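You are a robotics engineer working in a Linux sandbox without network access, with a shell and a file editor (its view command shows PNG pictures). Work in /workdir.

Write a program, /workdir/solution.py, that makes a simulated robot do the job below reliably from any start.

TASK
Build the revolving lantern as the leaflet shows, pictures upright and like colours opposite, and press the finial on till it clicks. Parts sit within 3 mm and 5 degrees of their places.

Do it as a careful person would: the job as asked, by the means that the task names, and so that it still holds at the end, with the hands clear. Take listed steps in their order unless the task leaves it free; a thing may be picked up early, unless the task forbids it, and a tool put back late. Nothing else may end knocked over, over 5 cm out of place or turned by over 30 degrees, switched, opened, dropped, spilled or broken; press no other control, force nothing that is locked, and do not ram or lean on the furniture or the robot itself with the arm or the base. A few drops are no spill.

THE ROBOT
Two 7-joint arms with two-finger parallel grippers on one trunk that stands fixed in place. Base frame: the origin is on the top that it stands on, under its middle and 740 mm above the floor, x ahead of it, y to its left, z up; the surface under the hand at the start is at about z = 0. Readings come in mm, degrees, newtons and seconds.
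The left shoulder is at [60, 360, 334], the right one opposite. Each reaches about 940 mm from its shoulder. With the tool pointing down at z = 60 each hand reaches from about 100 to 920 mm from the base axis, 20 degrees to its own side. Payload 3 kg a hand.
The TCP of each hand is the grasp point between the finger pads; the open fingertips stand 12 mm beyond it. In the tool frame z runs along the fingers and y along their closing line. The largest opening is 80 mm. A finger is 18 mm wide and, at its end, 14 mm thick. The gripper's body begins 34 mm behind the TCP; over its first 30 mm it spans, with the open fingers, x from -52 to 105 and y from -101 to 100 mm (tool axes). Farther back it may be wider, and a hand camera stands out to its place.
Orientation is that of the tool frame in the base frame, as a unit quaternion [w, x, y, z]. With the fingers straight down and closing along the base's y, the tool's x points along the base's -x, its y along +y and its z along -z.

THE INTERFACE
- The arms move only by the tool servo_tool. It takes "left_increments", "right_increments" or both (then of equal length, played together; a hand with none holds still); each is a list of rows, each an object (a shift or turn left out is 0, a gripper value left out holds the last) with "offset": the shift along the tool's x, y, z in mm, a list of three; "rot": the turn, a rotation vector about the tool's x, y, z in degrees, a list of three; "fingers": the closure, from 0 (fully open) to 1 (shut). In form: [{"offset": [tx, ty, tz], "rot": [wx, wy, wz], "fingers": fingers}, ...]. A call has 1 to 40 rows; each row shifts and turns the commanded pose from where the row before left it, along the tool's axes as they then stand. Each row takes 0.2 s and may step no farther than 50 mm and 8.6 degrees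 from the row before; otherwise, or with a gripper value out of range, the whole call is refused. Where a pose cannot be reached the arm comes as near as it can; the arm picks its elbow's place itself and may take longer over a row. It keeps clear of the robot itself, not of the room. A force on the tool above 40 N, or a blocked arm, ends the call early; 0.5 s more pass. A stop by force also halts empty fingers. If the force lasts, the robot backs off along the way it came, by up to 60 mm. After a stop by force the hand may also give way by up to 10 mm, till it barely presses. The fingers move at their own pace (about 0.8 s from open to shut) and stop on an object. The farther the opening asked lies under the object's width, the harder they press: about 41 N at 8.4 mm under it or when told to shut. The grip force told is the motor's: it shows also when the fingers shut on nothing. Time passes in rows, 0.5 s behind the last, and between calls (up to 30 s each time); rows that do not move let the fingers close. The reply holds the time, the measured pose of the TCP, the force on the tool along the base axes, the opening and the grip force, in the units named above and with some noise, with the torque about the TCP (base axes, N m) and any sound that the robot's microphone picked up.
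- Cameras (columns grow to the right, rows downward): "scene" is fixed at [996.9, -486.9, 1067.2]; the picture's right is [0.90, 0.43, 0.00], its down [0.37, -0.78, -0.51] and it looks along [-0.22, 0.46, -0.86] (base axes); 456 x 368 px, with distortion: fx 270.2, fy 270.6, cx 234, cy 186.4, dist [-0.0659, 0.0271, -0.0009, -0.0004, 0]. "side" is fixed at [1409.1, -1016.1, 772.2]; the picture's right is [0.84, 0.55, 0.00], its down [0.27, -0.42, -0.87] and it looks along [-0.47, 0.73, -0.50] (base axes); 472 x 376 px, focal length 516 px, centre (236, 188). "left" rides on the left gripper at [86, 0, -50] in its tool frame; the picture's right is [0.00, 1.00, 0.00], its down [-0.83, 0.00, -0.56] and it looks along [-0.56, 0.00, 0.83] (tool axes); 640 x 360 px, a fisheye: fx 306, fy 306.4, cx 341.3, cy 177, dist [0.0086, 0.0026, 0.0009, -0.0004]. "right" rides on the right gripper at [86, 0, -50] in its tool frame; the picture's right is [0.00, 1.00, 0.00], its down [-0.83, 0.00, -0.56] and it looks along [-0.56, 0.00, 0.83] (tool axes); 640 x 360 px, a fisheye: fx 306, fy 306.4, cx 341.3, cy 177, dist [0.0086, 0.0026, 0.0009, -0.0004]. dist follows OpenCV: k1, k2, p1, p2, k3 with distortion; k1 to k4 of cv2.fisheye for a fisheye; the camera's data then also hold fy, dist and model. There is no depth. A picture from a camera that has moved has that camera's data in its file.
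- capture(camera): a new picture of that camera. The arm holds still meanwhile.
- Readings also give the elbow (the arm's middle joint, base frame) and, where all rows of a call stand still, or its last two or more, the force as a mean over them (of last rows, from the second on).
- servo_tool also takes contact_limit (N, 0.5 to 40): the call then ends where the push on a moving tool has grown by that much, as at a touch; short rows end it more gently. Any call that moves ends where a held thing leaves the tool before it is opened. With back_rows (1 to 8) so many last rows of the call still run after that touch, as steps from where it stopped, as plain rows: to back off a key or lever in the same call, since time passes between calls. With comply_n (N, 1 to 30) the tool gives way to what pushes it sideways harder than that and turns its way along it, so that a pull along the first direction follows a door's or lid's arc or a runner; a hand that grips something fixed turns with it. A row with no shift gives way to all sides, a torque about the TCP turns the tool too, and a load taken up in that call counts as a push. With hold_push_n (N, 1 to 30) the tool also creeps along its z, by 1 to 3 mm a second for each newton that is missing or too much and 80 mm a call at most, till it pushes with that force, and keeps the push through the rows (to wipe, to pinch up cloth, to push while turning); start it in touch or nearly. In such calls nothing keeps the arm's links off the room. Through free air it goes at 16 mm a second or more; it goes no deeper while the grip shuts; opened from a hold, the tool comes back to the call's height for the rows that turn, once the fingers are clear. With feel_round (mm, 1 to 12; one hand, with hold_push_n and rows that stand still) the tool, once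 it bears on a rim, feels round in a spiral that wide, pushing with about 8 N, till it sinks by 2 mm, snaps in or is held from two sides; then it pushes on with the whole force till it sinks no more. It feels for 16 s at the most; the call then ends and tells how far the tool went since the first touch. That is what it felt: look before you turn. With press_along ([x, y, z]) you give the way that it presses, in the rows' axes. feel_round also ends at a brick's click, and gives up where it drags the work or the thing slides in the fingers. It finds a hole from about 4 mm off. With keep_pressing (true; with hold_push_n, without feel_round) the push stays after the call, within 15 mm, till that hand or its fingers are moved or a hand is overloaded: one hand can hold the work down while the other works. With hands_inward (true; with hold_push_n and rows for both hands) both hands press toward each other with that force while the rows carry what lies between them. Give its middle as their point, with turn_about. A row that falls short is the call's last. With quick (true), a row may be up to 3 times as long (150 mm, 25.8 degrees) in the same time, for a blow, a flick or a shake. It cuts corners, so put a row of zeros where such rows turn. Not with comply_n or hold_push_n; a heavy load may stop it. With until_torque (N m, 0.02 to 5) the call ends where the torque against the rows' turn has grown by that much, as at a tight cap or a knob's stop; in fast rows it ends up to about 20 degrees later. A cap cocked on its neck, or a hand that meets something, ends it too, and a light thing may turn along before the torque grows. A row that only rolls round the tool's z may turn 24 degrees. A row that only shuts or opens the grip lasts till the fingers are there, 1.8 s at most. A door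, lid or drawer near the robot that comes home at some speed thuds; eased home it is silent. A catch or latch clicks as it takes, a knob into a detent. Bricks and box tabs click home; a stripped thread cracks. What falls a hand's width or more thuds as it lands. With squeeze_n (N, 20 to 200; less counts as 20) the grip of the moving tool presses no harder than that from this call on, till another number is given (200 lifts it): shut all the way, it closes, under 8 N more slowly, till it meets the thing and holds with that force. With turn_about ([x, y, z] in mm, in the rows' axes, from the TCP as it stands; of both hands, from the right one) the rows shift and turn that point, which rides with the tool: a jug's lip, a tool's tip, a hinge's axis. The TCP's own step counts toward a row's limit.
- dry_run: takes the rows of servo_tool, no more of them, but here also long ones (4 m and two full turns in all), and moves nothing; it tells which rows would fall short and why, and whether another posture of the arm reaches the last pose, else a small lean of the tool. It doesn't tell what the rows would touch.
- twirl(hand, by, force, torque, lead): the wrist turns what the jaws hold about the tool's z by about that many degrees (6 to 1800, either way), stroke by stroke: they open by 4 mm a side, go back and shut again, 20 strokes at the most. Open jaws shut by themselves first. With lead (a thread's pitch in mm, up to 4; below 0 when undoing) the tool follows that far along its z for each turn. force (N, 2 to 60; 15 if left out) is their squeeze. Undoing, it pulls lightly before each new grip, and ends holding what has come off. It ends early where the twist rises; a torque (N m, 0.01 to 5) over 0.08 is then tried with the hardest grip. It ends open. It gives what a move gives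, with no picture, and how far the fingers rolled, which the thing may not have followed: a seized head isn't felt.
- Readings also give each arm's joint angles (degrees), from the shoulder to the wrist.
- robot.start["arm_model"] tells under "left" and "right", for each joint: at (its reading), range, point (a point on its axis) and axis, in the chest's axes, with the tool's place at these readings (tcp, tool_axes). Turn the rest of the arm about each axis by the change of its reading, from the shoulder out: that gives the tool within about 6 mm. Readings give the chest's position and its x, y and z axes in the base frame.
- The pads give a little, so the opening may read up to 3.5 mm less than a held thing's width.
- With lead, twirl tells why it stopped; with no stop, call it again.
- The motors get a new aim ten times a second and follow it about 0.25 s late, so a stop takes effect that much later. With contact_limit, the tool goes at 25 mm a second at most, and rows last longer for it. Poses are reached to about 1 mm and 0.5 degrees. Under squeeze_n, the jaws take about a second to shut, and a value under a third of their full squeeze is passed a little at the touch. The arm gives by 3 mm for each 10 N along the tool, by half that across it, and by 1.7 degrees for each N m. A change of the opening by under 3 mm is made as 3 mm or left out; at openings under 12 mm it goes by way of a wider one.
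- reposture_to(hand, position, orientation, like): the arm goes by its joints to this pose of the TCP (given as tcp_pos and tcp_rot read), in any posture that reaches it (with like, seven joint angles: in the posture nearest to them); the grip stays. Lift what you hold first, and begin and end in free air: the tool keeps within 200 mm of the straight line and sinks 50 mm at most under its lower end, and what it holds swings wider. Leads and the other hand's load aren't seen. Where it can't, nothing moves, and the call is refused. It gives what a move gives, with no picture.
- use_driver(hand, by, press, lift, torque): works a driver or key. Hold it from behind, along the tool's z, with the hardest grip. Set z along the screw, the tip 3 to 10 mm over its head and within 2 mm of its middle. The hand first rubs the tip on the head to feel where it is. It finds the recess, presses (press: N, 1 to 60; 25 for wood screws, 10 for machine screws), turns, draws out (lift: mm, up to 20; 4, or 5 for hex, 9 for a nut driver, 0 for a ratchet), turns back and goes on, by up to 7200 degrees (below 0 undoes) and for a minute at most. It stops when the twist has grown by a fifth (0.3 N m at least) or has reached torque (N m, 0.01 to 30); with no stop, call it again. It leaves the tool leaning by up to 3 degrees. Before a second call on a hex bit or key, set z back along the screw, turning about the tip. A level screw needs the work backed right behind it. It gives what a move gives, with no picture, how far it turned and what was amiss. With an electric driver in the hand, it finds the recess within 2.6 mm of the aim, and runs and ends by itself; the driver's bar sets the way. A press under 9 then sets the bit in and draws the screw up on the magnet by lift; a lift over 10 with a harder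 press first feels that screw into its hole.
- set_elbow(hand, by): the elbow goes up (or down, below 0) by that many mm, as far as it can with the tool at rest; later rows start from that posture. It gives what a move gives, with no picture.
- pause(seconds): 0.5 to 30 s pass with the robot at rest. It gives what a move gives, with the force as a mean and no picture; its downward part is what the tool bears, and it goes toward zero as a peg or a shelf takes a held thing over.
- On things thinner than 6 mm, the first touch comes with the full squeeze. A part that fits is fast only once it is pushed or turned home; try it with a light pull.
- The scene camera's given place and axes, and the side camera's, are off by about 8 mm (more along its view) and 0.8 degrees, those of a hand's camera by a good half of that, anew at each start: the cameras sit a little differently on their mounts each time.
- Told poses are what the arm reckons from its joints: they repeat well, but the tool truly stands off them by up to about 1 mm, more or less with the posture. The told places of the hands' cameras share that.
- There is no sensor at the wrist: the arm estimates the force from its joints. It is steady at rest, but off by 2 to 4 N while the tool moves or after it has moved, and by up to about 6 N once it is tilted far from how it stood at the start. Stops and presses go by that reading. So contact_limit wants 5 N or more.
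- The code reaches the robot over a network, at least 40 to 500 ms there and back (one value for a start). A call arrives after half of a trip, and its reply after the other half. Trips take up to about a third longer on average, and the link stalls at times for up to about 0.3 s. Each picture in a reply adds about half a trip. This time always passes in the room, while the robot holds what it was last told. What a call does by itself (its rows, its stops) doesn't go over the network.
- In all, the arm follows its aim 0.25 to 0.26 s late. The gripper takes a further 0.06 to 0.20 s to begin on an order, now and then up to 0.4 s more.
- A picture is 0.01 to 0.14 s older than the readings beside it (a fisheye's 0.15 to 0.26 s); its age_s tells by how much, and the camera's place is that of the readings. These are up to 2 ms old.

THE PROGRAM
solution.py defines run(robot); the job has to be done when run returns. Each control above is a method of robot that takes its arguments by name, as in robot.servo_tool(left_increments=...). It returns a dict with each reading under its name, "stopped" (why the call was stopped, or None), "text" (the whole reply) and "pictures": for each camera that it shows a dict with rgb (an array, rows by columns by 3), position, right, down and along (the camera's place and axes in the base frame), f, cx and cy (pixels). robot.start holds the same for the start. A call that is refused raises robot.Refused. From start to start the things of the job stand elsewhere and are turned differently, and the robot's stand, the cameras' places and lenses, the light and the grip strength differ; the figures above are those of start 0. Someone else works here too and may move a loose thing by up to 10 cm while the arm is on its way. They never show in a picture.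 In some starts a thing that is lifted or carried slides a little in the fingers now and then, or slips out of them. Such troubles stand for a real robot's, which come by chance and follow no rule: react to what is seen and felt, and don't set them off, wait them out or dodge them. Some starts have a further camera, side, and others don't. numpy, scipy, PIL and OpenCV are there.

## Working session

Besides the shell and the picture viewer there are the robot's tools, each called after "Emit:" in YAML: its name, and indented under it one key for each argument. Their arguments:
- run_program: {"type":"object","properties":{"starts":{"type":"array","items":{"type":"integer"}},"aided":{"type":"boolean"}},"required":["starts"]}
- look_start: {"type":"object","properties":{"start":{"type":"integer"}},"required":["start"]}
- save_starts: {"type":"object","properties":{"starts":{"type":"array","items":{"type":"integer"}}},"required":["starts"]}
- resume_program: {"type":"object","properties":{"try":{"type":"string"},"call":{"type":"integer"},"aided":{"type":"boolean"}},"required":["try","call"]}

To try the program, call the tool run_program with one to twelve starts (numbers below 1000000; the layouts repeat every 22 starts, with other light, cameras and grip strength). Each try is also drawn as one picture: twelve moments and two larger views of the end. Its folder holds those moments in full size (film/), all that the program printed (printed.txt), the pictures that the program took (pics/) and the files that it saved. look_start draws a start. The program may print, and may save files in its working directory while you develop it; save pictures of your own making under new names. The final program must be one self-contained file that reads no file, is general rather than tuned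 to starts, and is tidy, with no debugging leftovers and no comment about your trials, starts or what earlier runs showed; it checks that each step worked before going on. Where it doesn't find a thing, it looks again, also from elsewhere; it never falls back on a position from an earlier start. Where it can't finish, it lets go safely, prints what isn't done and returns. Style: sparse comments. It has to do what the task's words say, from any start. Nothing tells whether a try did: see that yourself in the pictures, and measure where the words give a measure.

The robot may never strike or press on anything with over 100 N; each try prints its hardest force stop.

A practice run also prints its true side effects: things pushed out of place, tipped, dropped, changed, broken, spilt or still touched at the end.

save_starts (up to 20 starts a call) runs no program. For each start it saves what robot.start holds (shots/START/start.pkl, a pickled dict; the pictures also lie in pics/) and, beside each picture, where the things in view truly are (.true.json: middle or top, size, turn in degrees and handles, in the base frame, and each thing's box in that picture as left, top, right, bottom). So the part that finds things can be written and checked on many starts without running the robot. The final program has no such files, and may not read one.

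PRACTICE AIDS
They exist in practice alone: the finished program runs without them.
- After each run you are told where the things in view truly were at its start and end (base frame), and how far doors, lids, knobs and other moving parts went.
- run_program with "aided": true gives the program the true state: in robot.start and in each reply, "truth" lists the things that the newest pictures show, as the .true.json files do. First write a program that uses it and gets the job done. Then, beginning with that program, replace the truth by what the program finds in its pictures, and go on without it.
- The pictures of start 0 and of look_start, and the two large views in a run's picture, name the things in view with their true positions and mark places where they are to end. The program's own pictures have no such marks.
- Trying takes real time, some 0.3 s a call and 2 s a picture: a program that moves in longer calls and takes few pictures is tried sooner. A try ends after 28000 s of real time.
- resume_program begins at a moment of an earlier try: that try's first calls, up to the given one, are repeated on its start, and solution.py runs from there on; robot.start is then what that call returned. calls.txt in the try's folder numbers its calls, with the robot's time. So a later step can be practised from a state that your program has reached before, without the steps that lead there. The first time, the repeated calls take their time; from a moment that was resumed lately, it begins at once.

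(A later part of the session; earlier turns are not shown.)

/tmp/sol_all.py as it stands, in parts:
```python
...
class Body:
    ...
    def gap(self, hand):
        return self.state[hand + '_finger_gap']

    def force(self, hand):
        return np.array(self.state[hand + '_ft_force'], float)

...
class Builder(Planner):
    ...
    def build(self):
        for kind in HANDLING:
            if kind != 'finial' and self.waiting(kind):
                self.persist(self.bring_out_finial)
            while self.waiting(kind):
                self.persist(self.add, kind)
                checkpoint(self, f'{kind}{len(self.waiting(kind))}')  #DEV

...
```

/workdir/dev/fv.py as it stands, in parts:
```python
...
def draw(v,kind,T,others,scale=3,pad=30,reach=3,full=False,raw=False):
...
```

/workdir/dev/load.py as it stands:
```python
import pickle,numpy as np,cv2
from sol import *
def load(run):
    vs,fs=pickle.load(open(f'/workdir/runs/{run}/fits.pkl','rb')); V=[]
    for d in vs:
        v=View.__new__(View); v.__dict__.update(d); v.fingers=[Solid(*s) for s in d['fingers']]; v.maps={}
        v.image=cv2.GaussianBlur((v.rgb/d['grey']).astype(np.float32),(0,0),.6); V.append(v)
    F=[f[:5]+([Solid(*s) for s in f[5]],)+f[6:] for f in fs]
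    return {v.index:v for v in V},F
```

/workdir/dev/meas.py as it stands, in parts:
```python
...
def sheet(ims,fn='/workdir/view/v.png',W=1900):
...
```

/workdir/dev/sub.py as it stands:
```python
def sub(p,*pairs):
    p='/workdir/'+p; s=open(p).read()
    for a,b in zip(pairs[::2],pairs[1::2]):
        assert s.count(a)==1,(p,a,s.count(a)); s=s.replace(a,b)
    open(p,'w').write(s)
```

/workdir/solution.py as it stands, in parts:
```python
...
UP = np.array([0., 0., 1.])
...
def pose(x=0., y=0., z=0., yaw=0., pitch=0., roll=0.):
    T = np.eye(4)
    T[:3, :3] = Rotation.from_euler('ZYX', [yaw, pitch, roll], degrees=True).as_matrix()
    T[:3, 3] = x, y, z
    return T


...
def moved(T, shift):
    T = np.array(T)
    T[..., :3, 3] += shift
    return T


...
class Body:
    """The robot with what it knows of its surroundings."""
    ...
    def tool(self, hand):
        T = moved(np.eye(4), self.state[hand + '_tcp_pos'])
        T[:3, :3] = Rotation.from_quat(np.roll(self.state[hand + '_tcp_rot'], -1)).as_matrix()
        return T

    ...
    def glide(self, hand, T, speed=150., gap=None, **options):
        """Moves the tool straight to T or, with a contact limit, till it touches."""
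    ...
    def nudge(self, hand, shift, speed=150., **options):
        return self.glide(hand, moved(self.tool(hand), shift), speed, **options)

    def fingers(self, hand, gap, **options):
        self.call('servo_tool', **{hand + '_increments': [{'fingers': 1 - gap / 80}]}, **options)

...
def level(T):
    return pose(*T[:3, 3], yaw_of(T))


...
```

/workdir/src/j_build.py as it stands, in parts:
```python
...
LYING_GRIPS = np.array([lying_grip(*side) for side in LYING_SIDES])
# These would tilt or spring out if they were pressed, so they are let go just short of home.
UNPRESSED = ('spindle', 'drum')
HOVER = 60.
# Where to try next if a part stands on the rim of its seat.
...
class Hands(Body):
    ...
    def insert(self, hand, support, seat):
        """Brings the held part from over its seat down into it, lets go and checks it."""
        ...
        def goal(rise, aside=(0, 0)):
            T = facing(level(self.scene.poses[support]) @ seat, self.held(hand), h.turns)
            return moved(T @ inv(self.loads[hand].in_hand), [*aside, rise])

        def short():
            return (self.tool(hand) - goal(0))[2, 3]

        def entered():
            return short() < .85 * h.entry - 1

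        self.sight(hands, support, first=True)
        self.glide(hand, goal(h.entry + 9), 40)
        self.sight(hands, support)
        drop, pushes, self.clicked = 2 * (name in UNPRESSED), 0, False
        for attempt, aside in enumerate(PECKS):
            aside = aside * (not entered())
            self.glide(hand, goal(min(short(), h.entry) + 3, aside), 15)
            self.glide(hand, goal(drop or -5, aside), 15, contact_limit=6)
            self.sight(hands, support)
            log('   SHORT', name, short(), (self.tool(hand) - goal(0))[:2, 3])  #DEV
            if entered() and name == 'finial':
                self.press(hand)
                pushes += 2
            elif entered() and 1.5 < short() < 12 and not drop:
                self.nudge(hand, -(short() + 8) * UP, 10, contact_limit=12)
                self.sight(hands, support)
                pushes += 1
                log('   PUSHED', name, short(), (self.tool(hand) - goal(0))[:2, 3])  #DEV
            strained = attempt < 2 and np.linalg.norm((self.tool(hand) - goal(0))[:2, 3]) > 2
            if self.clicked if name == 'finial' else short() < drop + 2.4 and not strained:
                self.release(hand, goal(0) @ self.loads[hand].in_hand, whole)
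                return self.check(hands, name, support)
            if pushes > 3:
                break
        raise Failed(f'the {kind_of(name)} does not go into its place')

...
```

View /workdir/view/v.png

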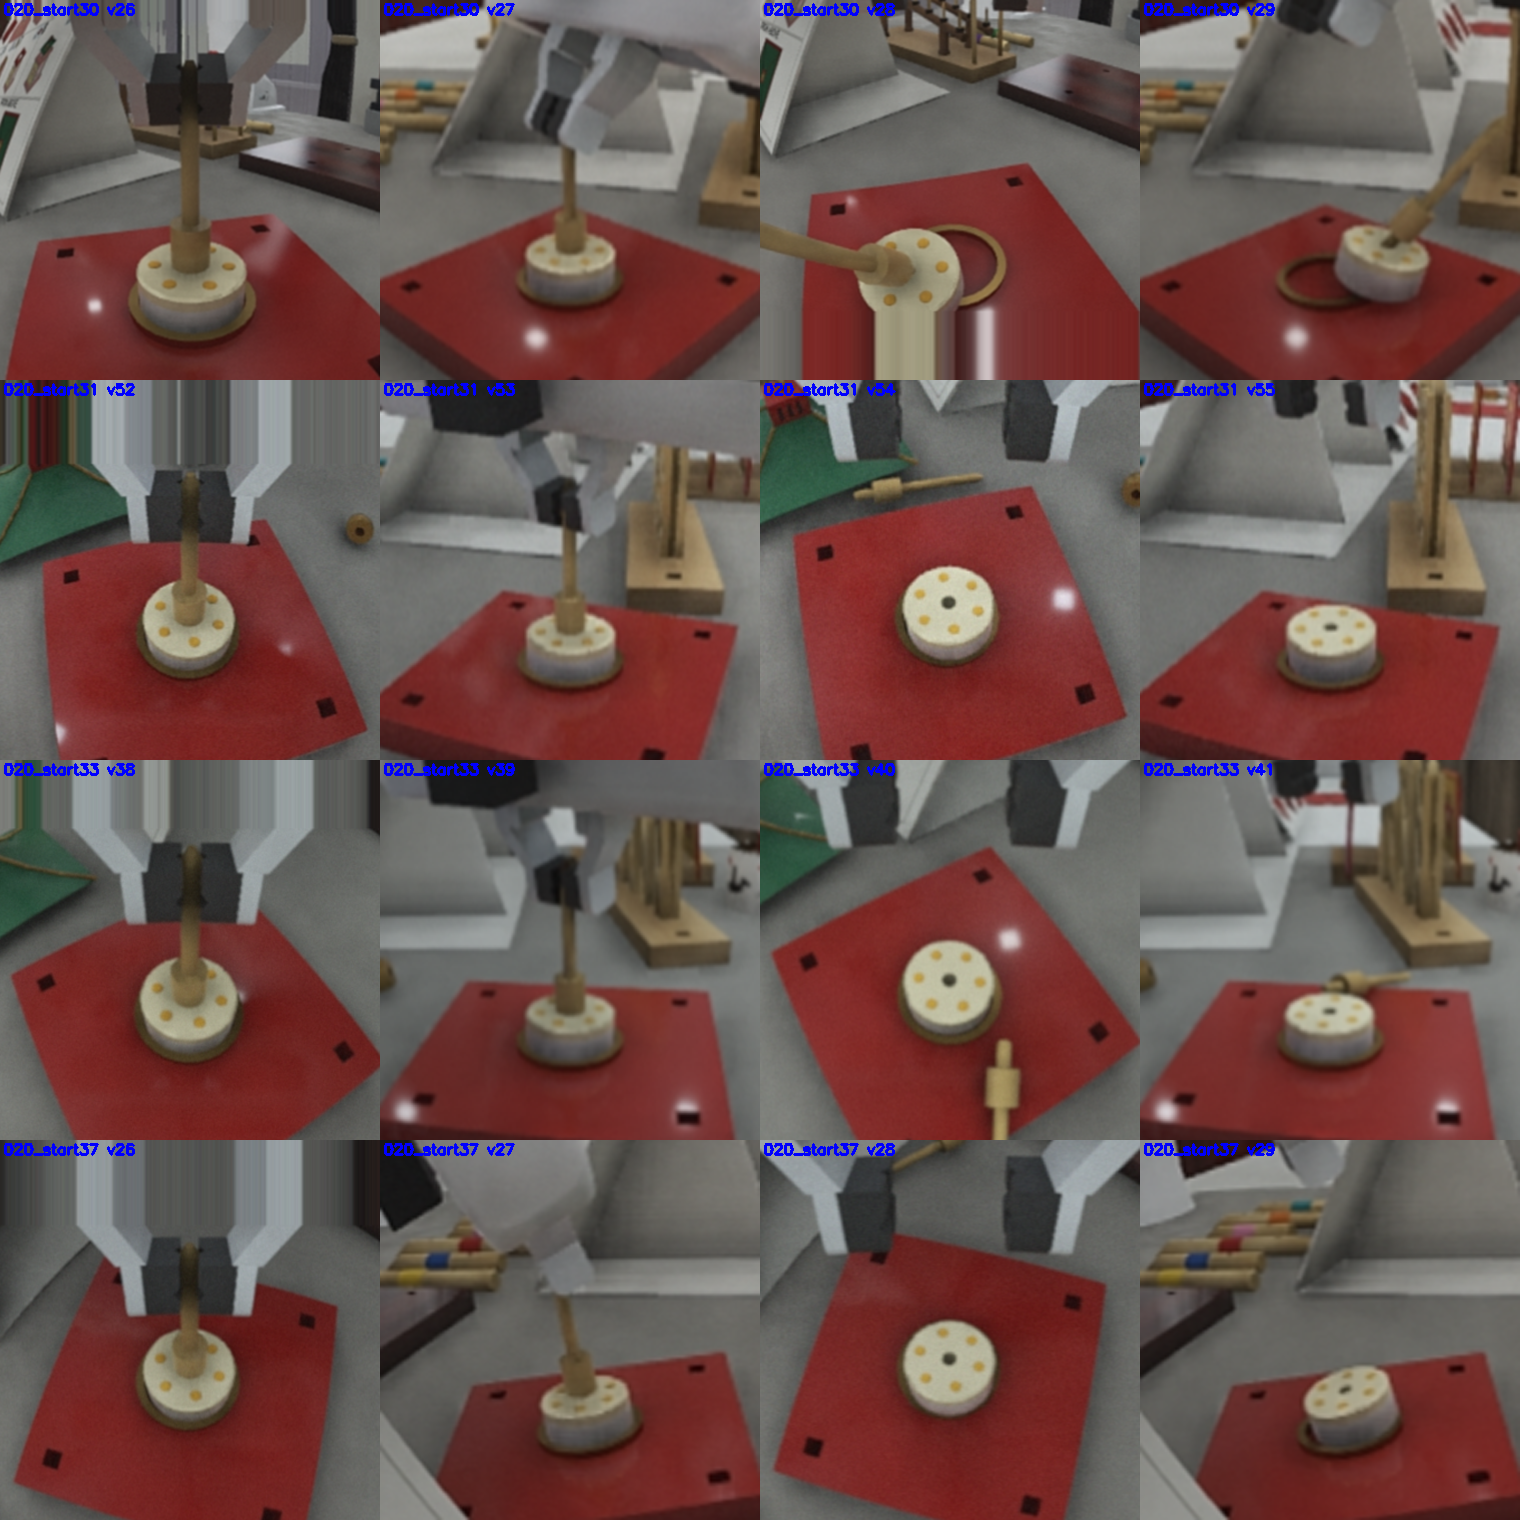

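```bash
cd /workdir; sed -n 220,226p runs/020_start31/calls.txt | cut -c1-200; cat > dev/e1.py <<'E'
import numpy as np
def run(robot):
    def show(tag):
        r=robot.capture(camera='right')
        t={x['name']:x for x in r['truth']}
        print(tag,[(n[-5:],t[n]['centre'],t[n]['tilt'],t[n]['yaw']) for n in ('spindle','lantern light') if n in t])
    def do(tag,rows,**k):
        r=robot.servo_tool(left_increments=rows,**k); print('   ',r['time_s'],r['left_finger_gap'],r['left_gripper_force'],r['left_ft_force'],r.get('heard'),end=' '); show(tag)
    show('start')
    do('open',[{'fingers':1-26/80}])
    do('wait',[{}]*5)
    do('rise',[{'offset':[0,0,-11]}]*4)
E
cp dev/e1.py solution.py
```

```text
220 422.7 s pause
221 423.1 s capture
222 423.7 s capture
223 426.1 s servo_tool
224 427.8 s servo_tool
225 429.2 s pause
226 429.6 s capture
```

Emit:
resume_program:
  try: "020_start31"
  call: 222
  aided: true

```text
start 31: the program ran to its end; ended at 431 s after 7 calls; force stops 0; side effects: none; picture: runs/021_start31/film.png
truly, at the start (base frame, mm): lantern base middle [701.0, -13.0, 11.0], turned 84.0 degrees; lantern light middle [891.0, 448.0, 9.0], turned -101.0 degrees; spindle middle [736.0, 113.0, 47.0], turned 99.0 degrees; paper drum middle [866.0, 14.0, 36.0], turned 85.0 degrees; grooved post middle [729.0, 153.0, 73.0], turned 99.0 degrees; grooved post middle [722.0, 192.0, 73.0], turned 99.0 degrees; grooved post middle [716.0, 232.0, 73.0], turned 99.0 degrees; grooved post middle [709.0, 271.0, 73.0], turned 99.0 degrees; yellow lantern panel middle [818.0, 427.0, 63.0], turned 94.0 degrees; pink lantern panel middle [784.0, 424.0, 63.0], turned 94.0 degrees; yellow lantern panel middle [746.0, 422.0, 63.0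], turned 94.0 degrees; pink lantern panel middle [708.0, 419.0, 63.0], turned 94.0 degrees; top frame middle [795.0, -424.0, 15.0], turned -60.0 degrees; lantern roof middle [747.0, -178.0, 31.0], turned 94.0 degrees; finial middle [903.0, -174.0, 9.0], turned 35.0 degrees; lantern leaflet middle [551.0, -380.0, 133.0], turned 90.0 degrees
truly, at the end (base frame, mm): lantern base middle [701.0, -13.0, 11.0], turned 84.0 degrees; lantern light middle [701.0, -13.0, 27.0], turned -101.0 degrees; spindle middle [700.0, -13.0, 65.0], turned 38.0 degrees; paper drum middle [866.0, 14.0, 36.0], turned 85.0 degrees; grooved post middle [730.0, 150.0, 73.0], turned 99.0 degrees; grooved post middle [723.0, 190.0, 73.0], turned 99.0 degrees; grooved post middle [716.0, 230.0, 73.0], turned 99.0 degrees; grooved post middle [710.0, 269.0, 73.0], turned 99.0 degrees; yellow lantern panel middle [818.0, 427.0, 63.0], turned 94.0 degrees; pink lantern panel middle [784.0, 424.0, 63.0], turned 94.0 degrees; yellow lantern panel middle [746.0, 422.0, 63.0], turned 94.0 degrees; pink lantern panel middle [708.0, 419.0, 63.0], turned 94.0 degrees; top frame middle [795.0, -424.0, 15.0], turned -60.0 degrees; lantern roof middle [747.0, -178.0, 31.0], turned 94.0 degrees; finial middle [547.0, -63.0, 9.0], turned -94.0 degrees; frame rest middle [795.0, -333.0, 6.0], turned 112.0 degrees
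start [('indle', [700.0, -14.0, 66.0], 1, 38.0), ('light', [701.0, -13.0, 27.0], 0, -101.0)]
    424.9 26.0 0.2 [0.2, -1.7, -1.9] None open [('indle', [700.0, -13.0, 65.0], 0, 38.0), ('light', [701.0, -13.0, 27.0], 0, -101.0)]
    427.3 26.0 0.0 [0.2, -1.8, -2.0] None wait [('indle', [700.0, -13.0, 65.0], 0, 38.0), ('light', [701.0, -13.0, 27.0], 0, -101.0)]
    429.8 26.0 0.1 [-1.1, -0.2, 2.4] None rise [('indle', [700.0, -13.0, 65.0], 0, 38.0), ('light', [701.0, -13.0, 27.0], 0, -101.0)]
```

```bash
cd /workdir; cat > dev/e1.py <<'E'
def run(robot):
    b=Body(robot); h='left'; T0=b.tool(h); R=level(T0 @ pose(roll=180))[:3,:3]
    def show():
        t={x['name']:x for x in robot.capture(camera='right')['truth']}
        s,l=t.get('spindle'),t['lantern light']
        return (s['centre'],s['tilt'],l['centre'],l['tilt']) if s else None
    for dx,dy,dz in TRIALS:
        b.nudge(h,R@[dx,dy,dz],10)
        p=b.tool(h)[:3,3]-T0[:3,3]
        b.fingers(h,26); s=show()
        ok=s and s[1]<3 and abs(s[0][2]-65)<1.5
        print((dx,dy,dz),(p@R).round(1),'ok' if ok else s)
        if not ok: return
        b.glide(h,moved(T0,-1.5*UP),10); b.fingers(h,0); b.nudge(h,1.5*UP,10)
TRIALS=[(0,0,0),(0,0,0),(0,0,2),(0,0,4),(0,.7,0),(0,-.7,0),(.7,0,0),(-.7,0,0),(0,1.4,0),(0,-1.4,0),(1.4,0,0),(-1.4,0,0),(0,2.5,0),(0,-2.5,0),(2.5,0,0),(-2.5,0,0)]
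E
cat dev/build.py; python dev/build.py dev/e1.py; tail -3 solution.py
```

```text
import glob,sys,re
def text(files,final=False):
    out=''.join(open(f).read() for f in files)
    if final: out=''.join(l for l in out.splitlines(True) if not l.rstrip().endswith('#DEV'))
    return out
def load(*extra):
    import types
    m=types.ModuleType('sol'); src=text(sorted(glob.glob('/workdir/src/[a-x]_*.py'))+list(extra))
    open('/tmp/sol_all.py','w').write(src)
    exec(compile(src,'/tmp/sol_all.py','exec'),m.__dict__); sys.modules['sol']=m
    return m
if __name__=='__main__':
    final='final' in sys.argv
    extra=[a for a in sys.argv[1:] if a.endswith('.py')]
    open('/workdir/solution.py','w').write(text(sorted(glob.glob('/workdir/src/[a-x]_*.py'))+extra,final))
        if not ok: return
        b.glide(h,moved(T0,-1.5*UP),10); b.fingers(h,0); b.nudge(h,1.5*UP,10)
TRIALS=[(0,0,0),(0,0,0),(0,0,2),(0,0,4),(0,.7,0),(0,-.7,0),(.7,0,0),(-.7,0,0),(0,1.4,0),(0,-1.4,0),(1.4,0,0),(-1.4,0,0),(0,2.5,0),(0,-2.5,0),(2.5,0,0),(-2.5,0,0)]
```

Emit:
resume_program:
  try: "020_start31"
  call: 222
  aided: true

```text
start 31: the program ran to its end; ended at 447 s after 21 calls; force stops 0; side effects: none; picture: runs/022_start31/film.png
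truly, at the start (base frame, mm): lantern base middle [701.0, -13.0, 11.0], turned 84.0 degrees; lantern light middle [891.0, 448.0, 9.0], turned -101.0 degrees; spindle middle [736.0, 113.0, 47.0], turned 99.0 degrees; paper drum middle [866.0, 14.0, 36.0], turned 85.0 degrees; grooved post middle [729.0, 153.0, 73.0], turned 99.0 degrees; grooved post middle [722.0, 192.0, 73.0], turned 99.0 degrees; grooved post middle [716.0, 232.0, 73.0], turned 99.0 degrees; grooved post middle [709.0, 271.0, 73.0], turned 99.0 degrees; yellow lantern panel middle [818.0, 427.0, 63.0], turned 94.0 degrees; pink lantern panel middle [784.0, 424.0, 63.0], turned 94.0 degrees; yellow lantern panel middle [746.0, 422.0, 63.0], turned 94.0 degrees; pink lantern panel middle [708.0, 419.0, 63.0], turned 94.0 degrees; top frame middle [795.0, -424.0, 15.0], turned -60.0 degrees; lantern roof middle [747.0, -178.0, 31.0], turned 94.0 degrees; finial middle [903.0, -174.0, 9.0], turned 35.0 degrees; lantern leaflet middle [551.0, -380.0, 133.0], turned 90.0 degrees
truly, at the end (base frame, mm): lantern base middle [701.0, -13.0, 11.0], turned 84.0 degrees; lantern light middle [701.0, -14.0, 27.0], turned -101.0 degrees; spindle middle [739.0, -81.0, 22.0], turned -30.0 degrees; paper drum middle [866.0, 14.0, 36.0], turned 85.0 degrees; grooved post middle [730.0, 150.0, 73.0], turned 99.0 degrees; grooved post middle [723.0, 190.0, 73.0], turned 99.0 degrees; grooved post middle [716.0, 230.0, 73.0], turned 99.0 degrees; grooved post middle [710.0, 269.0, 73.0], turned 99.0 degrees; yellow lantern panel middle [818.0, 427.0, 63.0], turned 94.0 degrees; pink lantern panel middle [784.0, 424.0, 63.0], turned 94.0 degrees; yellow lantern panel middle [746.0, 422.0, 63.0], turned 94.0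 degrees; pink lantern panel middle [708.0, 419.0, 63.0], turned 94.0 degrees; top frame middle [795.0, -424.0, 15.0], turned -60.0 degrees; lantern roof middle [747.0, -178.0, 31.0], turned 94.0 degrees; finial middle [547.0, -63.0, 9.0], turned -94.0 degrees; post stand middle [723.0, 190.0, 9.0], turned 99.0 degrees
(0, 0, 0) [-0.   0.1  0. ] ok
(0, 0, 0) [-0.3  0.2 -0.2] ok
(0, 0, 2) [-0.5  0.4  2. ] ok
(0, 0, 4) [ 0.5 -0.7  4. ] ([739.0, -81.0, 22.0], 99, [701.0, -14.0, 27.0], 0)
```

```bash
cd /workdir; cat > dev/e1.py <<'E'
def run(robot):
    b=Body(robot); h='left'; T0=b.tool(h); R=level(T0 @ pose(roll=180))[:3,:3]
    def show():
        t={x['name']:x for x in robot.capture(camera='right')['truth']}
        s,l=t.get('spindle'),t['lantern light']
        return (s['centre'],s['tilt'],s['yaw'],l['yaw']) if s else None
    b.fingers(h,26); print(show())
    for k in range(10):
        b.glide(h,moved(T0,-1.5*UP),10); b.fingers(h,0,squeeze_n=20); g=b.gap(h),b.state['left_gripper_force']
        b.nudge(h,5.5*UP,10)
        b.fingers(h,26); s=show()
        ok=s and s[1]<3 and abs(s[0][2]-65)<1.5
        print(g,s[2:] if ok else s,end=' ')
        if not ok: return
E
python dev/build.py dev/e1.py
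```

```text
(no output)
```

Emit:
resume_program:
  try: "020_start31"
  call: 222
  aided: true

```text
start 31: the program ran to its end; ended at 440 s after 12 calls; force stops 0; side effects: lt spindle is still touched; picture: runs/023_start31/film.png
truly, at the start (base frame, mm): lantern base middle [701.0, -13.0, 11.0], turned 84.0 degrees; lantern light middle [891.0, 448.0, 9.0], turned -101.0 degrees; spindle middle [736.0, 113.0, 47.0], turned 99.0 degrees; paper drum middle [866.0, 14.0, 36.0], turned 85.0 degrees; grooved post middle [729.0, 153.0, 73.0], turned 99.0 degrees; grooved post middle [722.0, 192.0, 73.0], turned 99.0 degrees; grooved post middle [716.0, 232.0, 73.0], turned 99.0 degrees; grooved post middle [709.0, 271.0, 73.0], turned 99.0 degrees; yellow lantern panel middle [818.0, 427.0, 63.0], turned 94.0 degrees; pink lantern panel middle [784.0, 424.0, 63.0], turned 94.0 degrees; yellow lantern panel middle [746.0, 422.0, 63.0], turned 94.0 degrees; pink lantern panel middle [708.0, 419.0, 63.0], turned 94.0 degrees; top frame middle [795.0, -424.0, 15.0], turned -60.0 degrees; lantern roof middle [747.0, -178.0, 31.0], turned 94.0 degrees; finial middle [903.0, -174.0, 9.0], turned 35.0 degrees; lantern leaflet middle [551.0, -380.0, 133.0], turned 90.0 degrees
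truly, at the end (base frame, mm): lantern base middle [701.0, -13.0, 11.0], turned 84.0 degrees; lantern light middle [705.0, -11.0, 30.0], turned -106.0 degrees; spindle middle [694.0, -20.0, 77.0], turned 70.0 degrees; paper drum middle [866.0, 14.0, 36.0], turned 85.0 degrees; grooved post middle [730.0, 150.0, 73.0], turned 99.0 degrees; grooved post middle [723.0, 190.0, 73.0], turned 99.0 degrees; grooved post middle [716.0, 230.0, 73.0], turned 99.0 degrees; grooved post middle [710.0, 269.0, 73.0], turned 99.0 degrees; yellow lantern panel middle [818.0, 427.0, 63.0], turned 94.0 degrees; pink lantern panel middle [784.0, 424.0, 63.0], turned 94.0 degrees; yellow lantern panel middle [746.0, 422.0, 63.0], turned 94.0 degrees; pink lantern panel middle [708.0, 419.0, 63.0], turned 94.0 degrees; top frame middle [795.0, -424.0, 15.0], turned -60.0 degrees; lantern roof middle [747.0, -178.0, 31.0], turned 94.0 degrees; finial middle [547.0, -63.0, 9.0], turned -94.0 degrees; post stand middle [723.0, 190.0, 9.0], turned 99.0 degrees
([700.0, -13.0, 65.0], 0, 39.0, -101.0)
(5.2, 21.8) (39.0, -101.0) (5.2, 22.3) ([694.0, -20.0, 77.0], 13, 70.0, -106.0)
```

```bash
cd /workdir; cat > dev/e1.py <<'E'
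def run(robot):
    b=Body(robot); h='left'; T0=b.tool(h); R=level(T0 @ pose(roll=180))[:3,:3]; g=np.random.default_rng(1)
    def show():
        t={x['name']:x for x in robot.capture(camera='right')['truth']}
        s,l=t.get('spindle'),t['lantern light']
        return (s['centre'],s['tilt'],s['yaw'],l['yaw']) if s else None
    b.fingers(h,26); print(show())
    for k in range(24):
        b.glide(h,moved(T0,-1.5*UP),10); b.fingers(h,0); z0=b.tool(h)[2,3]; P=b.tool(h); f0=b.force(h)[2]
        b.nudge(h,6*UP,15); d=np.r_[g.uniform(-.8,.8,2),0]
        b.glide(h,moved(P,R@d-1.2*UP),10); z=b.tool(h)[2,3]-z0; f=b.force(h)[2]-f0
        b.fingers(h,26); s=show()
        ok=s and s[1]<3 and abs(s[0][2]-65)<1.5
        print(f'{z:.1f}/{f:.0f}',s[2] if ok else (d,s),end='; ')
        if not ok: return
E
python dev/build.py dev/e1.py
```

```text
(no output)
```

Emit:
resume_program:
  try: "020_start31"
  call: 222
  aided: true

```text
start 31: the program ran to its end; ended at 610 s after 146 calls; force stops 0; side effects: none; picture: runs/024_start31/film.png
truly, at the start (base frame, mm): lantern base middle [701.0, -13.0, 11.0], turned 84.0 degrees; lantern light middle [891.0, 448.0, 9.0], turned -101.0 degrees; spindle middle [736.0, 113.0, 47.0], turned 99.0 degrees; paper drum middle [866.0, 14.0, 36.0], turned 85.0 degrees; grooved post middle [729.0, 153.0, 73.0], turned 99.0 degrees; grooved post middle [722.0, 192.0, 73.0], turned 99.0 degrees; grooved post middle [716.0, 232.0, 73.0], turned 99.0 degrees; grooved post middle [709.0, 271.0, 73.0], turned 99.0 degrees; yellow lantern panel middle [818.0, 427.0, 63.0], turned 94.0 degrees; pink lantern panel middle [784.0, 424.0, 63.0], turned 94.0 degrees; yellow lantern panel middle [746.0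, 422.0, 63.0], turned 94.0 degrees; pink lantern panel middle [708.0, 419.0, 63.0], turned 94.0 degrees; top frame middle [795.0, -424.0, 15.0], turned -60.0 degrees; lantern roof middle [747.0, -178.0, 31.0], turned 94.0 degrees; finial middle [903.0, -174.0, 9.0], turned 35.0 degrees; lantern leaflet middle [551.0, -380.0, 133.0], turned 90.0 degrees
truly, at the end (base frame, mm): lantern base middle [701.0, -14.0, 11.0], turned 84.0 degrees; lantern light middle [700.0, -14.0, 27.0], turned -92.0 degrees; spindle middle [700.0, -14.0, 65.0], turned 43.0 degrees; paper drum middle [866.0, 14.0, 36.0], turned 85.0 degrees; grooved post middle [730.0, 150.0, 73.0], turned 99.0 degrees; grooved post middle [723.0, 190.0, 73.0], turned 99.0 degrees; grooved post middle [716.0, 230.0, 73.0], turned 99.0 degrees; grooved post middle [710.0, 269.0, 73.0], turned 99.0 degrees; yellow lantern panel middle [818.0, 427.0, 63.0], turned 94.0 degrees; pink lantern panel middle [784.0, 424.0, 63.0], turned 94.0 degrees; yellow lantern panel middle [746.0, 422.0, 63.0], turned 94.0 degrees; pink lantern panel middle [708.0, 419.0, 63.0], turned 94.0 degrees; top frame middle [795.0, -424.0, 15.0], turned -60.0 degrees; lantern roof middle [747.0, -178.0, 31.0], turned 94.0 degrees; finial middle [547.0, -63.0, 9.0], turned -94.0 degrees; post stand middle [723.0, 190.0, 9.0], turned 99.0 degrees
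([700.0, -13.0, 65.0], 0, 39.0, -101.0)
-0.2/3 39.0; -0.1/2 39.0; 0.4/2 39.0; -0.1/4 39.0; 0.1/2 39.0; -0.2/4 40.0; -0.3/2 40.0; 0.0/1 40.0; 0.0/1 40.0; -0.2/0 41.0; -0.1/2 41.0; 0.0/3 41.0; 0.1/4 41.0; -0.4/1 40.0; 0.0/3 40.0; -0.1/0 40.0; -0.2/-1 41.0; -0.3/4 41.0; -0.1/3 41.0; 0.0/2 42.0; 0.1/4 42.0; 0.1/1 42.0; -0.2/1 42.0; 0.3/2 43.0;
```

```bash
cd /workdir; python - <<'E'
import sys; sys.path.insert(0,'dev')
from sub import sub
sub('src/j_build.py','''        drop, pushes, self.clicked = 2 * (name in UNPRESSED), 0, False
''','''        pushes, self.clicked = 0, False
''','''            self.glide(hand, goal(drop or -5, aside), 15, contact_limit=6)
''','''            # It is to bear lightly on its seat: a light part may bounce out if it is dropped the last bit.
            if self.glide(hand, goal(-2, aside), 15, contact_limit=7):
                self.nudge(hand, -1.5 * UP, 10)
''','''1.5 < short() < 12 and not drop:''','''1.8 < short() < 12 and name != 'spindle':''','short() < drop + 2.4 and','short() < 2.4 and',
'''# These would tilt or spring out if they were pressed, so they are let go just short of home.
UNPRESSED = ('spindle', 'drum')
''','')
E
sed -n 45,148p runs/020_start28/log.txt | grep -v "fit .*lantern\|^  view\|pause" | cut -c1-150 | awk 'NR<22 || /servo|CHECK|SHORT|JOB|TROUBLE|==/' | head -44
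```

```text
JOB light left 0 0.2 tilt -40
  [42 92.5] servo l  p[790.3 430.1 339.6] F[ 0.6  0.8 -0.8] M[-0.12 -0.13  0.14] g56.2  
  [43 94.9] repos l  p[859.  -19.9  81.3] F[-0.1  1.3 -0.5] M[-0.15  0.13 -0.12] g56.2  
  fit 0 light v[12] share 0.96 d[-0.18 -1.09  0.    0.    0.    0.  ] at [858.92 -20.48   0.  ] yaw -0.0 lean 0.0
  [46 97.8] servo l  p[859.5 -20.5  49.1] F[0.2 1.  0.4] M[-0.24  0.12 -0.03] g56.2  
  [47 99.7] servo l {'contact_limit': 8} p[858.9 -20.   22.3] F[-0.2  1.  -0.4] M[-0.15 -0.09  0.07] g56.2  
  [48 101.2] servo l  p[858.8 -19.9  21.8] F[-0.8  0.3 -0.7] M[-0.13 -0.15  0.12] g0.0  
TROUBLE the light was missed
  [49 102.5] servo l  p[858.9 -19.7  21.6] F[-0.8  0.3 -0.7] M[-0.12 -0.16  0.14] g12.1  
  [50 104.6] servo l  p[858.4 -20.3  72.1] F[-1.1  1.6  0.4] M[-0.22 -0.26 -0.32] g12.1  
  [53 109.8] repos l  p[519.4 470.1 439.8] F[ 0.4  0.6 -1.1] M[0.12 0.03 0.1 ] g12.1  
  [54 112.1] repos r  p[ 790.5 -109.4  340.1] F[ 0.8 -1.2  0.9] M[ 0.06  0.12 -0.16] g80.0  
  [57 116.1] repos r  p[ 520.1 -470.   440.1] F[0.7 0.1 0.9] M[-0.08  0.21 -0.06] g80.0  
  [58 119.1] repos l  p[789.7 111.3 339.8] F[ 0.1  1.1 -0.3] M[-0.06  0.01 -0.03] g12.1  
  fit 1 light v[13, 14, 15] share 0.17 d[ 2.99 10.96  0.   -0.    0.   -0.  ] at [646.21  56.69  18.  ] yaw 60.6 lean 0.0
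  fit 2 light v[13, 14, 15] share 0.83 d[-0.69  0.    0.   -0.    0.    0.  ] at [794.23  53.53   0.  ] yaw 0.0 lean 0.0
PLANS [('light', 'l', 0, 0.89)]
JOB light left 0 0.89 tilt -10
  [61 123.8] servo l  p[790.3 110.5 339.6] F[0.9 2.4 1.6] M[-0.23  0.23 -0.12] g56.2  
  [62 125.7] repos l  p[794.7  53.2  79.3] F[-0.6  0.1  0.2] M[-0.08 -0.15  0.18] g56.2  
  fit 3 light v[16] share 0.82 d[-0.69 -0.92  0.   -0.   -0.   -0.  ] at [793.54  52.6    0.  ] yaw -0.0 lean 0.0
  [65 128.5] servo l  p[793.7  53.3  47.7] F[0.2 0.2 0.3] M[-0.15 -0.03  0.09] g56.2  
  [66 130.5] servo l {'contact_limit': 8} p[793.3  52.5  19.7] F[-0.8  1.9  0.1] M[-0.25 -0.04  0.09] g56.2  
  [67 132.3] servo l  p[793.2  52.5  19.6] F[-0.9  1.9  0.3] M[-0.24 -0.04  0.08] g39.0  
  [68 134.0] servo l  p[793.4  52.   44.9] F[-0.5  0.2 -1.4] M[ 0.09 -0.22 -0.14] g39.0  
  [69 135.3] servo l  p[793.4  52.4  79.4] F[-0.1  0.1 -1. ] M[ 0.07 -0.11  0.03] g39.0  
  [75 144.2] servo l  p[653.8  47.8  50.8] F[-0.2  0.4  0.4] M[ 0.02 -0.14  0.12] g39.0  
  [79 148.1] servo l  p[653.5  47.7  45.3] F[1.1 0.8 0.1] M[0.01 0.11 0.08] g39.0  
  [80 149.9] servo l {'contact_limit': 6} p[654.   47.4  37.3] F[-0.9 -0.1 -0.1] M[-0.06 -0.24  0.1 ] g39.0 stopped in row 5 (left hand): the force on
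   SHORT light 0.13853748729423643 [ 0.   -0.03]
  [84 153.6] servo l  p[654.   47.2  37.3] F[-0.8 -0.4 -0.6] M[-0.04 -0.24  0.11] g56.2  
  [85 155.2] servo l  p[653.6  47.4  83. ] F[0.1 0.5 0.5] M[-0.1   0.09 -0.09] g56.2  
   CHECK 0.69 [ 0.36 -0.01 -0.01] 0.19819812664238237
== light0 call 86 t 156.4
```

```bash
cd /workdir; sed -n 783,812p runs/020_start34/log.txt | cut -c1-170 | grep -v "pause\|repos"; sed -n 812,900p runs/020_start34/log.txt | grep "fit " | cut -c1-150 | head; echo; sed -n 609,632p runs/020_start29/log.txt | cut -c1-200 | grep -v "^  fit\|pause"; echo; sed -n 108,147p runs/020_start37/log.txt | grep -v "^  fit\|pause\|view" | cut -c1-150; grep witness runs/020_start37/log.txt | head -2
```

```text
JOB panel#0 left 0 0.82 tilt -10
  [326 511.7] servo l  p[680.8 -11.3 165.7] F[ 0.  -2.2  0.8] M[ 0.35 -0.24 -0.3 ] g15.0  
  view 88 left
  fit 402 panel stand v[88] share 0.61 d[-1.5   3.9  -0.    0.   -0.    0.48] at [790.62 424.29   0.3 ] yaw 76.9 lean 0.0
  fit 403 panel stand v[88] share 0.61 d[-1.88  3.72 -0.    0.   -0.    6.45] at [790.63 424.3    0.3 ] yaw 76.9 lean 0.0
  fit 404 panel stand v[88] share 0.61 d[-1.09  4.06 -0.    0.   -0.   -5.48] at [790.6  424.29   0.3 ] yaw 77.0 lean 0.0
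  fit 405 panel v[88] share 0.00 d[-0.  0.  0.  0.  0. -0.] at [844.69 411.74   8.3 ] yaw 76.9 lean 2.0
  fit 406 panel v[88] share 0.00 d[ 0.  0. -0.  0.  0. -0.] at [844.69 411.74   8.3 ] yaw 76.9 lean 0.0
  fit 407 panel v[88] share 0.07 d[ 0.18 -0.12  0.    1.5   0.   -0.07] at [844.84 411.89   8.3 ] yaw 76.9 lean 3.5
  [330 516.9] servo l  p[844.5 411.7 137.8] F[ 0.6 -1.2  1.5] M[-0.1  -0.23 -0.06] g15.0  
  [331 518.5] servo l {'contact_limit': 8} p[845.8 411.8 130.8] F[ 0.4 -0.2  3.3] M[-0.17 -0.28 -0.14] g15.0 stopped in row 5 (left hand): the force on the tool changed b
TROUBLE the panel could not be reached
  [332 519.6] servo l  p[845.  410.8 130.5] F[1.2 0.5 2.6] M[-0.03  0.03 -0.13] g27.0  
  [333 521.8] servo l  p[844.7 411.3 180.4] F[1.  0.1 1.8] M[-0.14 -0.01 -0.28] g27.0  
  view 89 left
  view 90 left
  view 91 left
  fit 408 panel v[89, 90, 91] share 0.19 d[-1.42  0.29 -0.   -1.44 -0.   -0.07] at [620.73  35.12  17.69] yaw 6.6 lean 1.4
  fit 409 panel v[89, 90, 91] share 0.02 d[ 0.    0.    0.   -0.03 -0.    0.  ] at [575.69 -23.8   17.69] yaw 96.7 lean 0.0
  fit 410 panel v[89, 90, 91] share 0.00 d[ 0.11 -0.02 -0.    0.2   0.   -0.01] at [634.38 -70.27  17.69] yaw -173.3 lean 0.2
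  fit 411 panel v[89, 90, 91] share 0.08 d[ 2.69 -0.35  0.    2.84  0.   -0.21] at [845.64 414.28   8.3 ] yaw 76.7 lean 2.8
  fit 412 panel v[89, 90, 91, 92] share 0.19 d[-1.42  0.29 -0.   -1.44 -0.   -0.07] at [620.73  35.12  17.69] yaw 6.6 lean 1.4
  fit 413 panel v[89, 90, 91, 92] share 0.02 d[ 0.    0.    0.   -0.03 -0.    0.  ] at [575.69 -23.8   17.69] yaw 96.7 lean 0.0
  fit 414 panel v[89, 90, 91, 92] share 0.00 d[ 0.11 -0.02 -0.    0.2   0.   -0.01] at [634.38 -70.27  17.69] yaw -173.3 lean 0.2
  fit 415 panel v[89, 90, 91, 92] share 0.06 d[ 2.48 -0.29 -0.    1.56  0.   -0.19] at [845.53 414.09   8.3 ] yaw 76.7 lean 1.6
  fit 416 panel v[89, 90, 91, 92, 93] share 0.13 d[-1.29  0.3  -0.   -1.64 -0.   -0.08] at [620.85  35.14  17.69] yaw 6.6 lean 1.6
  fit 417 panel v[89, 90, 91, 92, 93] share 0.01 d[ 0.    0.    0.   -0.03 -0.    0.  ] at [575.69 -23.8   17.69] yaw 96.7 lean 0.0
  fit 418 panel v[89, 90, 91, 92, 93] share 0.01 d[ 0.12 -0.01  0.    0.13  0.   -0.01] at [634.38 -70.28  17.69] yaw -173.3 lean 0.1
  fit 419 panel v[89, 90, 91, 92, 93] share 0.08 d[ 0.32 -0.58  0.    5.    0.   -0.17] at [845.33 411.92   8.3 ] yaw 76.8 lean 5.0
  fit 420 panel v[89, 90, 91, 92, 93, 94] share 0.13 d[-1.29  0.3  -0.   -1.64 -0.   -0.08] at [620.85  35.14  17.69] yaw 6.6 lean 1.6
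  fit 421 panel v[89, 90, 91, 92, 93, 94] share 0.01 d[ 0.    0.    0.   -0.03 -0.    0.  ] at [575.69 -23.8   17.69] yaw 96.7 lean 0.0

JOB post#2 left 0 0.26 tilt 35
  [268 460.5] repos r  p[ 520.8 -469.7  440.1] F[-0.3  0.2  0.4] M[ 0.11  0.07 -0.25] g29.9  
  [269 461.5] servo l  p[523.7 -47.7 163.4] F[-0.2 -1.6 -1. ] M[ 0.06 -0.11  0.03] g29.9  
  [270 463.1] repos l  p[549.9  37.4 348.9] F[-0.1 -2.6 -1.3] M[ 0.2  -0.15 -0.04] g29.9  
  [271 470.0] repos l  p[734.9 152.1 304.6] F[-3.1 -0.7  0.7] M[-0.17 -0.26 -0.25] g29.9  
  [272 471.5] repos l  p[722.6 164.3 181. ] F[ 0.6 -1.8 -0.9] M[-0.07  0.15 -0.04] g29.9  
  view 71 left
  [275 474.8] servo l  p[723.2 161.8 149.5] F[-1.2 -1.3 -1.6] M[-0.09 -0.13 -0.12] g29.9  
  [276 476.7] servo l {'contact_limit': 8} p[722.9 161.6 120.1] F[-0.2 -0.4  1.4] M[-0.37 -0.15 -0.06] g29.9  
  [277 478.1] servo l  p[722.8 161.3 120.3] F[-0.1 -0.4  1.4] M[-0.35 -0.14 -0.07] g15.9  
  [278 479.9] servo l  p[722.5 161.  146. ] F[-2.6 -1.6 -3.6] M[ 0.06 -0.25 -0.2 ] g15.9  
  [279 481.3] servo l  p[722.7 161.2 180.8] F[-1.8 -3.  -2.4] M[ 0.01 -0.21 -0.18] g15.9  
  [280 483.4] repos l  p[727.2 162.7 204.6] F[-0.7 -1.1 -1.9] M[-0.09  0.   -0.14] g15.9  
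  [281 486.6] repos l  p[704.8 127.  147. ] F[-1.6  0.5 -1. ] M[-0.26 -0.42 -0.03] g15.9 stopped (left hand): the arm was blocked (hand on something outside); the c EXTRA {'the left wrist leant on som
TROUBLE the left arm was stopped on its way: stopped (left hand): the arm was blocked (hand on something outside); the commanded pose is now the measured one
  [282 488.8] servo l  p[704.9 127.5 196.8] F[-1.9 -0.5 -1.4] M[-0.04 -0.38  0.1 ] g15.9  
  [283 491.2] repos l  p[722.4 163.9 181.3] F[ 0.4 -1.6 -0.3] M[-0.08  0.15 -0.06] g15.9  
NOTE witness 0.35 [-102.15 -381.22  143.65]
  [284 494.0] repos r  p[ 594.8 -122.4  244. ] F[-3.1 -1.1  0.6] M[-0.15 -0.4  -0.2 ] g29.9  

   SHORT light 0.6512565138847606 [-0.62  0.26]
  [69 128.1] servo l  p[ 617.  -153.3   37.9] F[-1.  -0.1 -0.3] M[-0.03 -0.25  0.27] g56.0  
  [70 129.7] servo l  p[ 617.7 -154.    82.8] F[-2.9  1.4 -1.4] M[-0.07 -0.29 -0.23] g56.0  
   CHECK 0.84 [-0.48  0.46  0.1 ] 0.14608641029259842
== light0 call 71 t 130.9
PLANS [('spindle', 'r', 0, 0.83)]
JOB spindle right 0 0.83 tilt 30
TROUBLE the left arm finds no clear way
  [74 139.5] servo l  p[ 617.7 -154.1   82.7] F[-2.8  1.4 -1.1] M[-0.08 -0.27 -0.22] g68.0  
  [75 141.6] servo l  p[ 617.3 -153.5  133. ] F[-3.   1.3 -3.2] M[-0.08 -0.44 -0.24] g68.0  
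PLANS [('spindle', 'r', 0, 0.8)]
JOB spindle right 0 0.8 tilt 30
TROUBLE the left arm finds no clear way
  [76 146.3] servo l  p[ 617.3 -153.5  132.8] F[-2.8  1.1 -2.7] M[-0.08 -0.4  -0.22] g80.0  
  [77 148.5] servo l  p[ 617.9 -153.1  182.9] F[-1.3  2.4 -1.9] M[-0.17 -0.13 -0.1 ] g80.0  
PLANS [('spindle', 'r', 0, 0.8)]
JOB spindle right 0 0.8 tilt 30
TROUBLE the left arm finds no clear way
  [78 151.2] servo l  p[ 617.8 -153.2  182.6] F[-1.4  2.4 -2. ] M[-0.17 -0.14 -0.1 ] g80.0  
  [79 153.4] servo l  p[ 618.5 -153.4  224.1] F[-1.3  0.9 -3.7] M[ 0.33 -0.23 -0.17] g80.0  EXTRA {'left hand out of reach, approached as far as the a
PLANS [('spindle', 'r', 0, 0.79)]
JOB spindle right 0 0.79 tilt 30
TROUBLE the left arm finds no clear way
  [80 155.8] servo l  p[ 618.6 -153.4  224.2] F[-1.3  0.9 -3.6] M[ 0.34 -0.24 -0.17] g80.0  
  [81 156.7] servo l  p[ 618.6 -153.4  224.2] F[-1.2  0.9 -3.7] M[ 0.33 -0.23 -0.16] g80.0  EXTRA {'left hand out of reach, approached as far as the a
PLANS [('spindle', 'l', 0, 0.79)]
NOTE witness 0.35 [218.55  -0.   260.46]
NOTE witness 0.72 [ 159.75 -276.69  116.29]
```

```bash
cd /workdir; sed -n 667,712p runs/020_start34/log.txt | cut -c1-150 | grep -v "pause\|repos" | grep "DRAG\|fit\|contact\|JOB\|view"; grep SCENE runs/020_start34/log.txt | grep -o "'panel stand': ([^)]*)"; cd dev; python - <<'E'
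import build,sys,re
build.load()
from load import *
from meas import sheet
from fv import draw
V,F=load('020_start34'); ims=[]
for k in [i for i,f in enumerate(F) if f[1]=='panel stand'][::3]:
    f=F[k]; im=draw(V[f[0][-1]],f[1],f[3],f[5],1.24,full=True); cv2.putText(im,str(k),(3,14),0,.5,(255,0,0),2); ims.append(im)
sheet(ims,W=1600)
E
```

```text
DRAG panel stand panel#1 left [23. -6. -0.] 0.48 0.008 0.96
  view 77 left
  fit 340 panel stand v[77] share 0.78 d[-0.74  0.95 -0.    0.   -0.    0.13] at [771.87 428.47  -0.  ] yaw 76.7 lean 0.0
  fit 341 panel stand v[77] share 0.59 d[-1.71  3.86 -0.    0.   -0.    6.62] at [768.76 428.64  -0.  ] yaw 77.2 lean 0.0
  fit 342 panel stand v[77] share 0.78 d[-0.65  1.04 -0.    0.   -0.   -5.83] at [771.85 428.46  -0.  ] yaw 76.7 lean 0.0
  fit 343 panel v[77] share 0.21 d[-0.34  0.06  0.    2.74 -0.    0.04] at [789.73 423.89   8.  ] yaw 76.7 lean 0.7
  fit 344 panel v[77] share 0.23 d[-0.38 -0.58  0.    0.13 -0.   -0.37] at [790.35 423.7    8.  ] yaw 76.3 lean 0.1
  fit 345 panel v[77] share 0.89 d[-0.32 -0.33  0.    0.39 -0.   -0.15] at [790.11 423.82   7.99] yaw 76.5 lean 2.4
  [287 448.3] servo l {'contact_limit': 8} p[793.8 422.7 107.2] F[ 0.4 -1.   0.1] M[-0.02 -0.32 -0.12] g15.5  
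  [289 451.8] servo l {'contact_limit': 10} p[817.  417.6 107.7] F[-0.5 -0.7  3.6] M[-0.04 -0.1  -0.04] g4.1  
  view 78 left
  fit 346 panel stand v[78] share 0.74 d[ 0.53  0.83 -0.    0.   -0.   -0.43] at [794.36 424.01   0.3 ] yaw 76.5 lean 0.0
  fit 347 panel stand v[78] share 0.69 d[ 0.25  0.15 -0.    0.   -0.    5.14] at [794.99 423.59   0.3 ] yaw 76.0 lean 0.0
  fit 348 panel stand v[78] share 0.74 d[ 0.59  0.85 -0.    0.   -0.   -6.37] at [794.28 424.     0.3 ] yaw 76.5 lean 0.0
  fit 349 panel v[78] share 0.27 d[-0.48 -0.32  0.    3.93 -0.   -0.19] at [812.47 419.15   8.31] yaw 76.3 lean 1.9
  fit 350 panel v[78] share 0.69 d[ 0.79 -0.27 -0.    2.63  0.   -0.09] at [812.71 420.38   8.3 ] yaw 76.4 lean 2.6
  fit 351 panel v[78] share 0.86 d[-0.3  -0.36 -0.    0.59 -0.   -0.21] at [812.55 419.31   8.29] yaw 76.3 lean 2.6
JOB panel#3 left 3 0.79 tilt 25
  view 79 left
  fit 352 panel stand v[79] share 0.83 d[ 0.93 -0.28 -0.    0.    0.   -0.07] at [794.76 424.83   0.3 ] yaw 76.5 lean 0.0
  fit 353 panel stand v[79] share 0.83 d[ 0.85 -0.21 -0.    0.   -0.    5.84] at [794.76 424.73   0.3 ] yaw 76.4 lean 0.0
  fit 354 panel stand v[79] share 0.83 d[ 0.99 -0.34 -0.    0.    0.   -5.96] at [794.74 424.93   0.3 ] yaw 76.6 lean 0.0
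  fit 355 panel v[79] share 0.00 d[-0.  0. -0.  0.  0. -0.] at [740.81 437.83   8.3 ] yaw 76.5 lean 2.0
  fit 356 panel v[79] share 0.08 d[ 0.03 -0.05 -0.    0.5   0.   -0.03] at [740.86 437.85   8.3 ] yaw 76.4 lean 0.5
  fit 357 panel v[79] share 0.79 d[-1.27  0.09  0.    1.96 -0.   -0.09] at [740.42 436.62   8.3 ] yaw 76.4 lean 4.0
  [299 464.6] servo l {'contact_limit': 8} p[747.7 434.5 111.1] F[ 1.1 -1.8  2. ] M[ 0.26  0.01 -0.05] g15.0  
'panel stand': ([773.0, 429.0, -0.0], np.float64(76.5)
```

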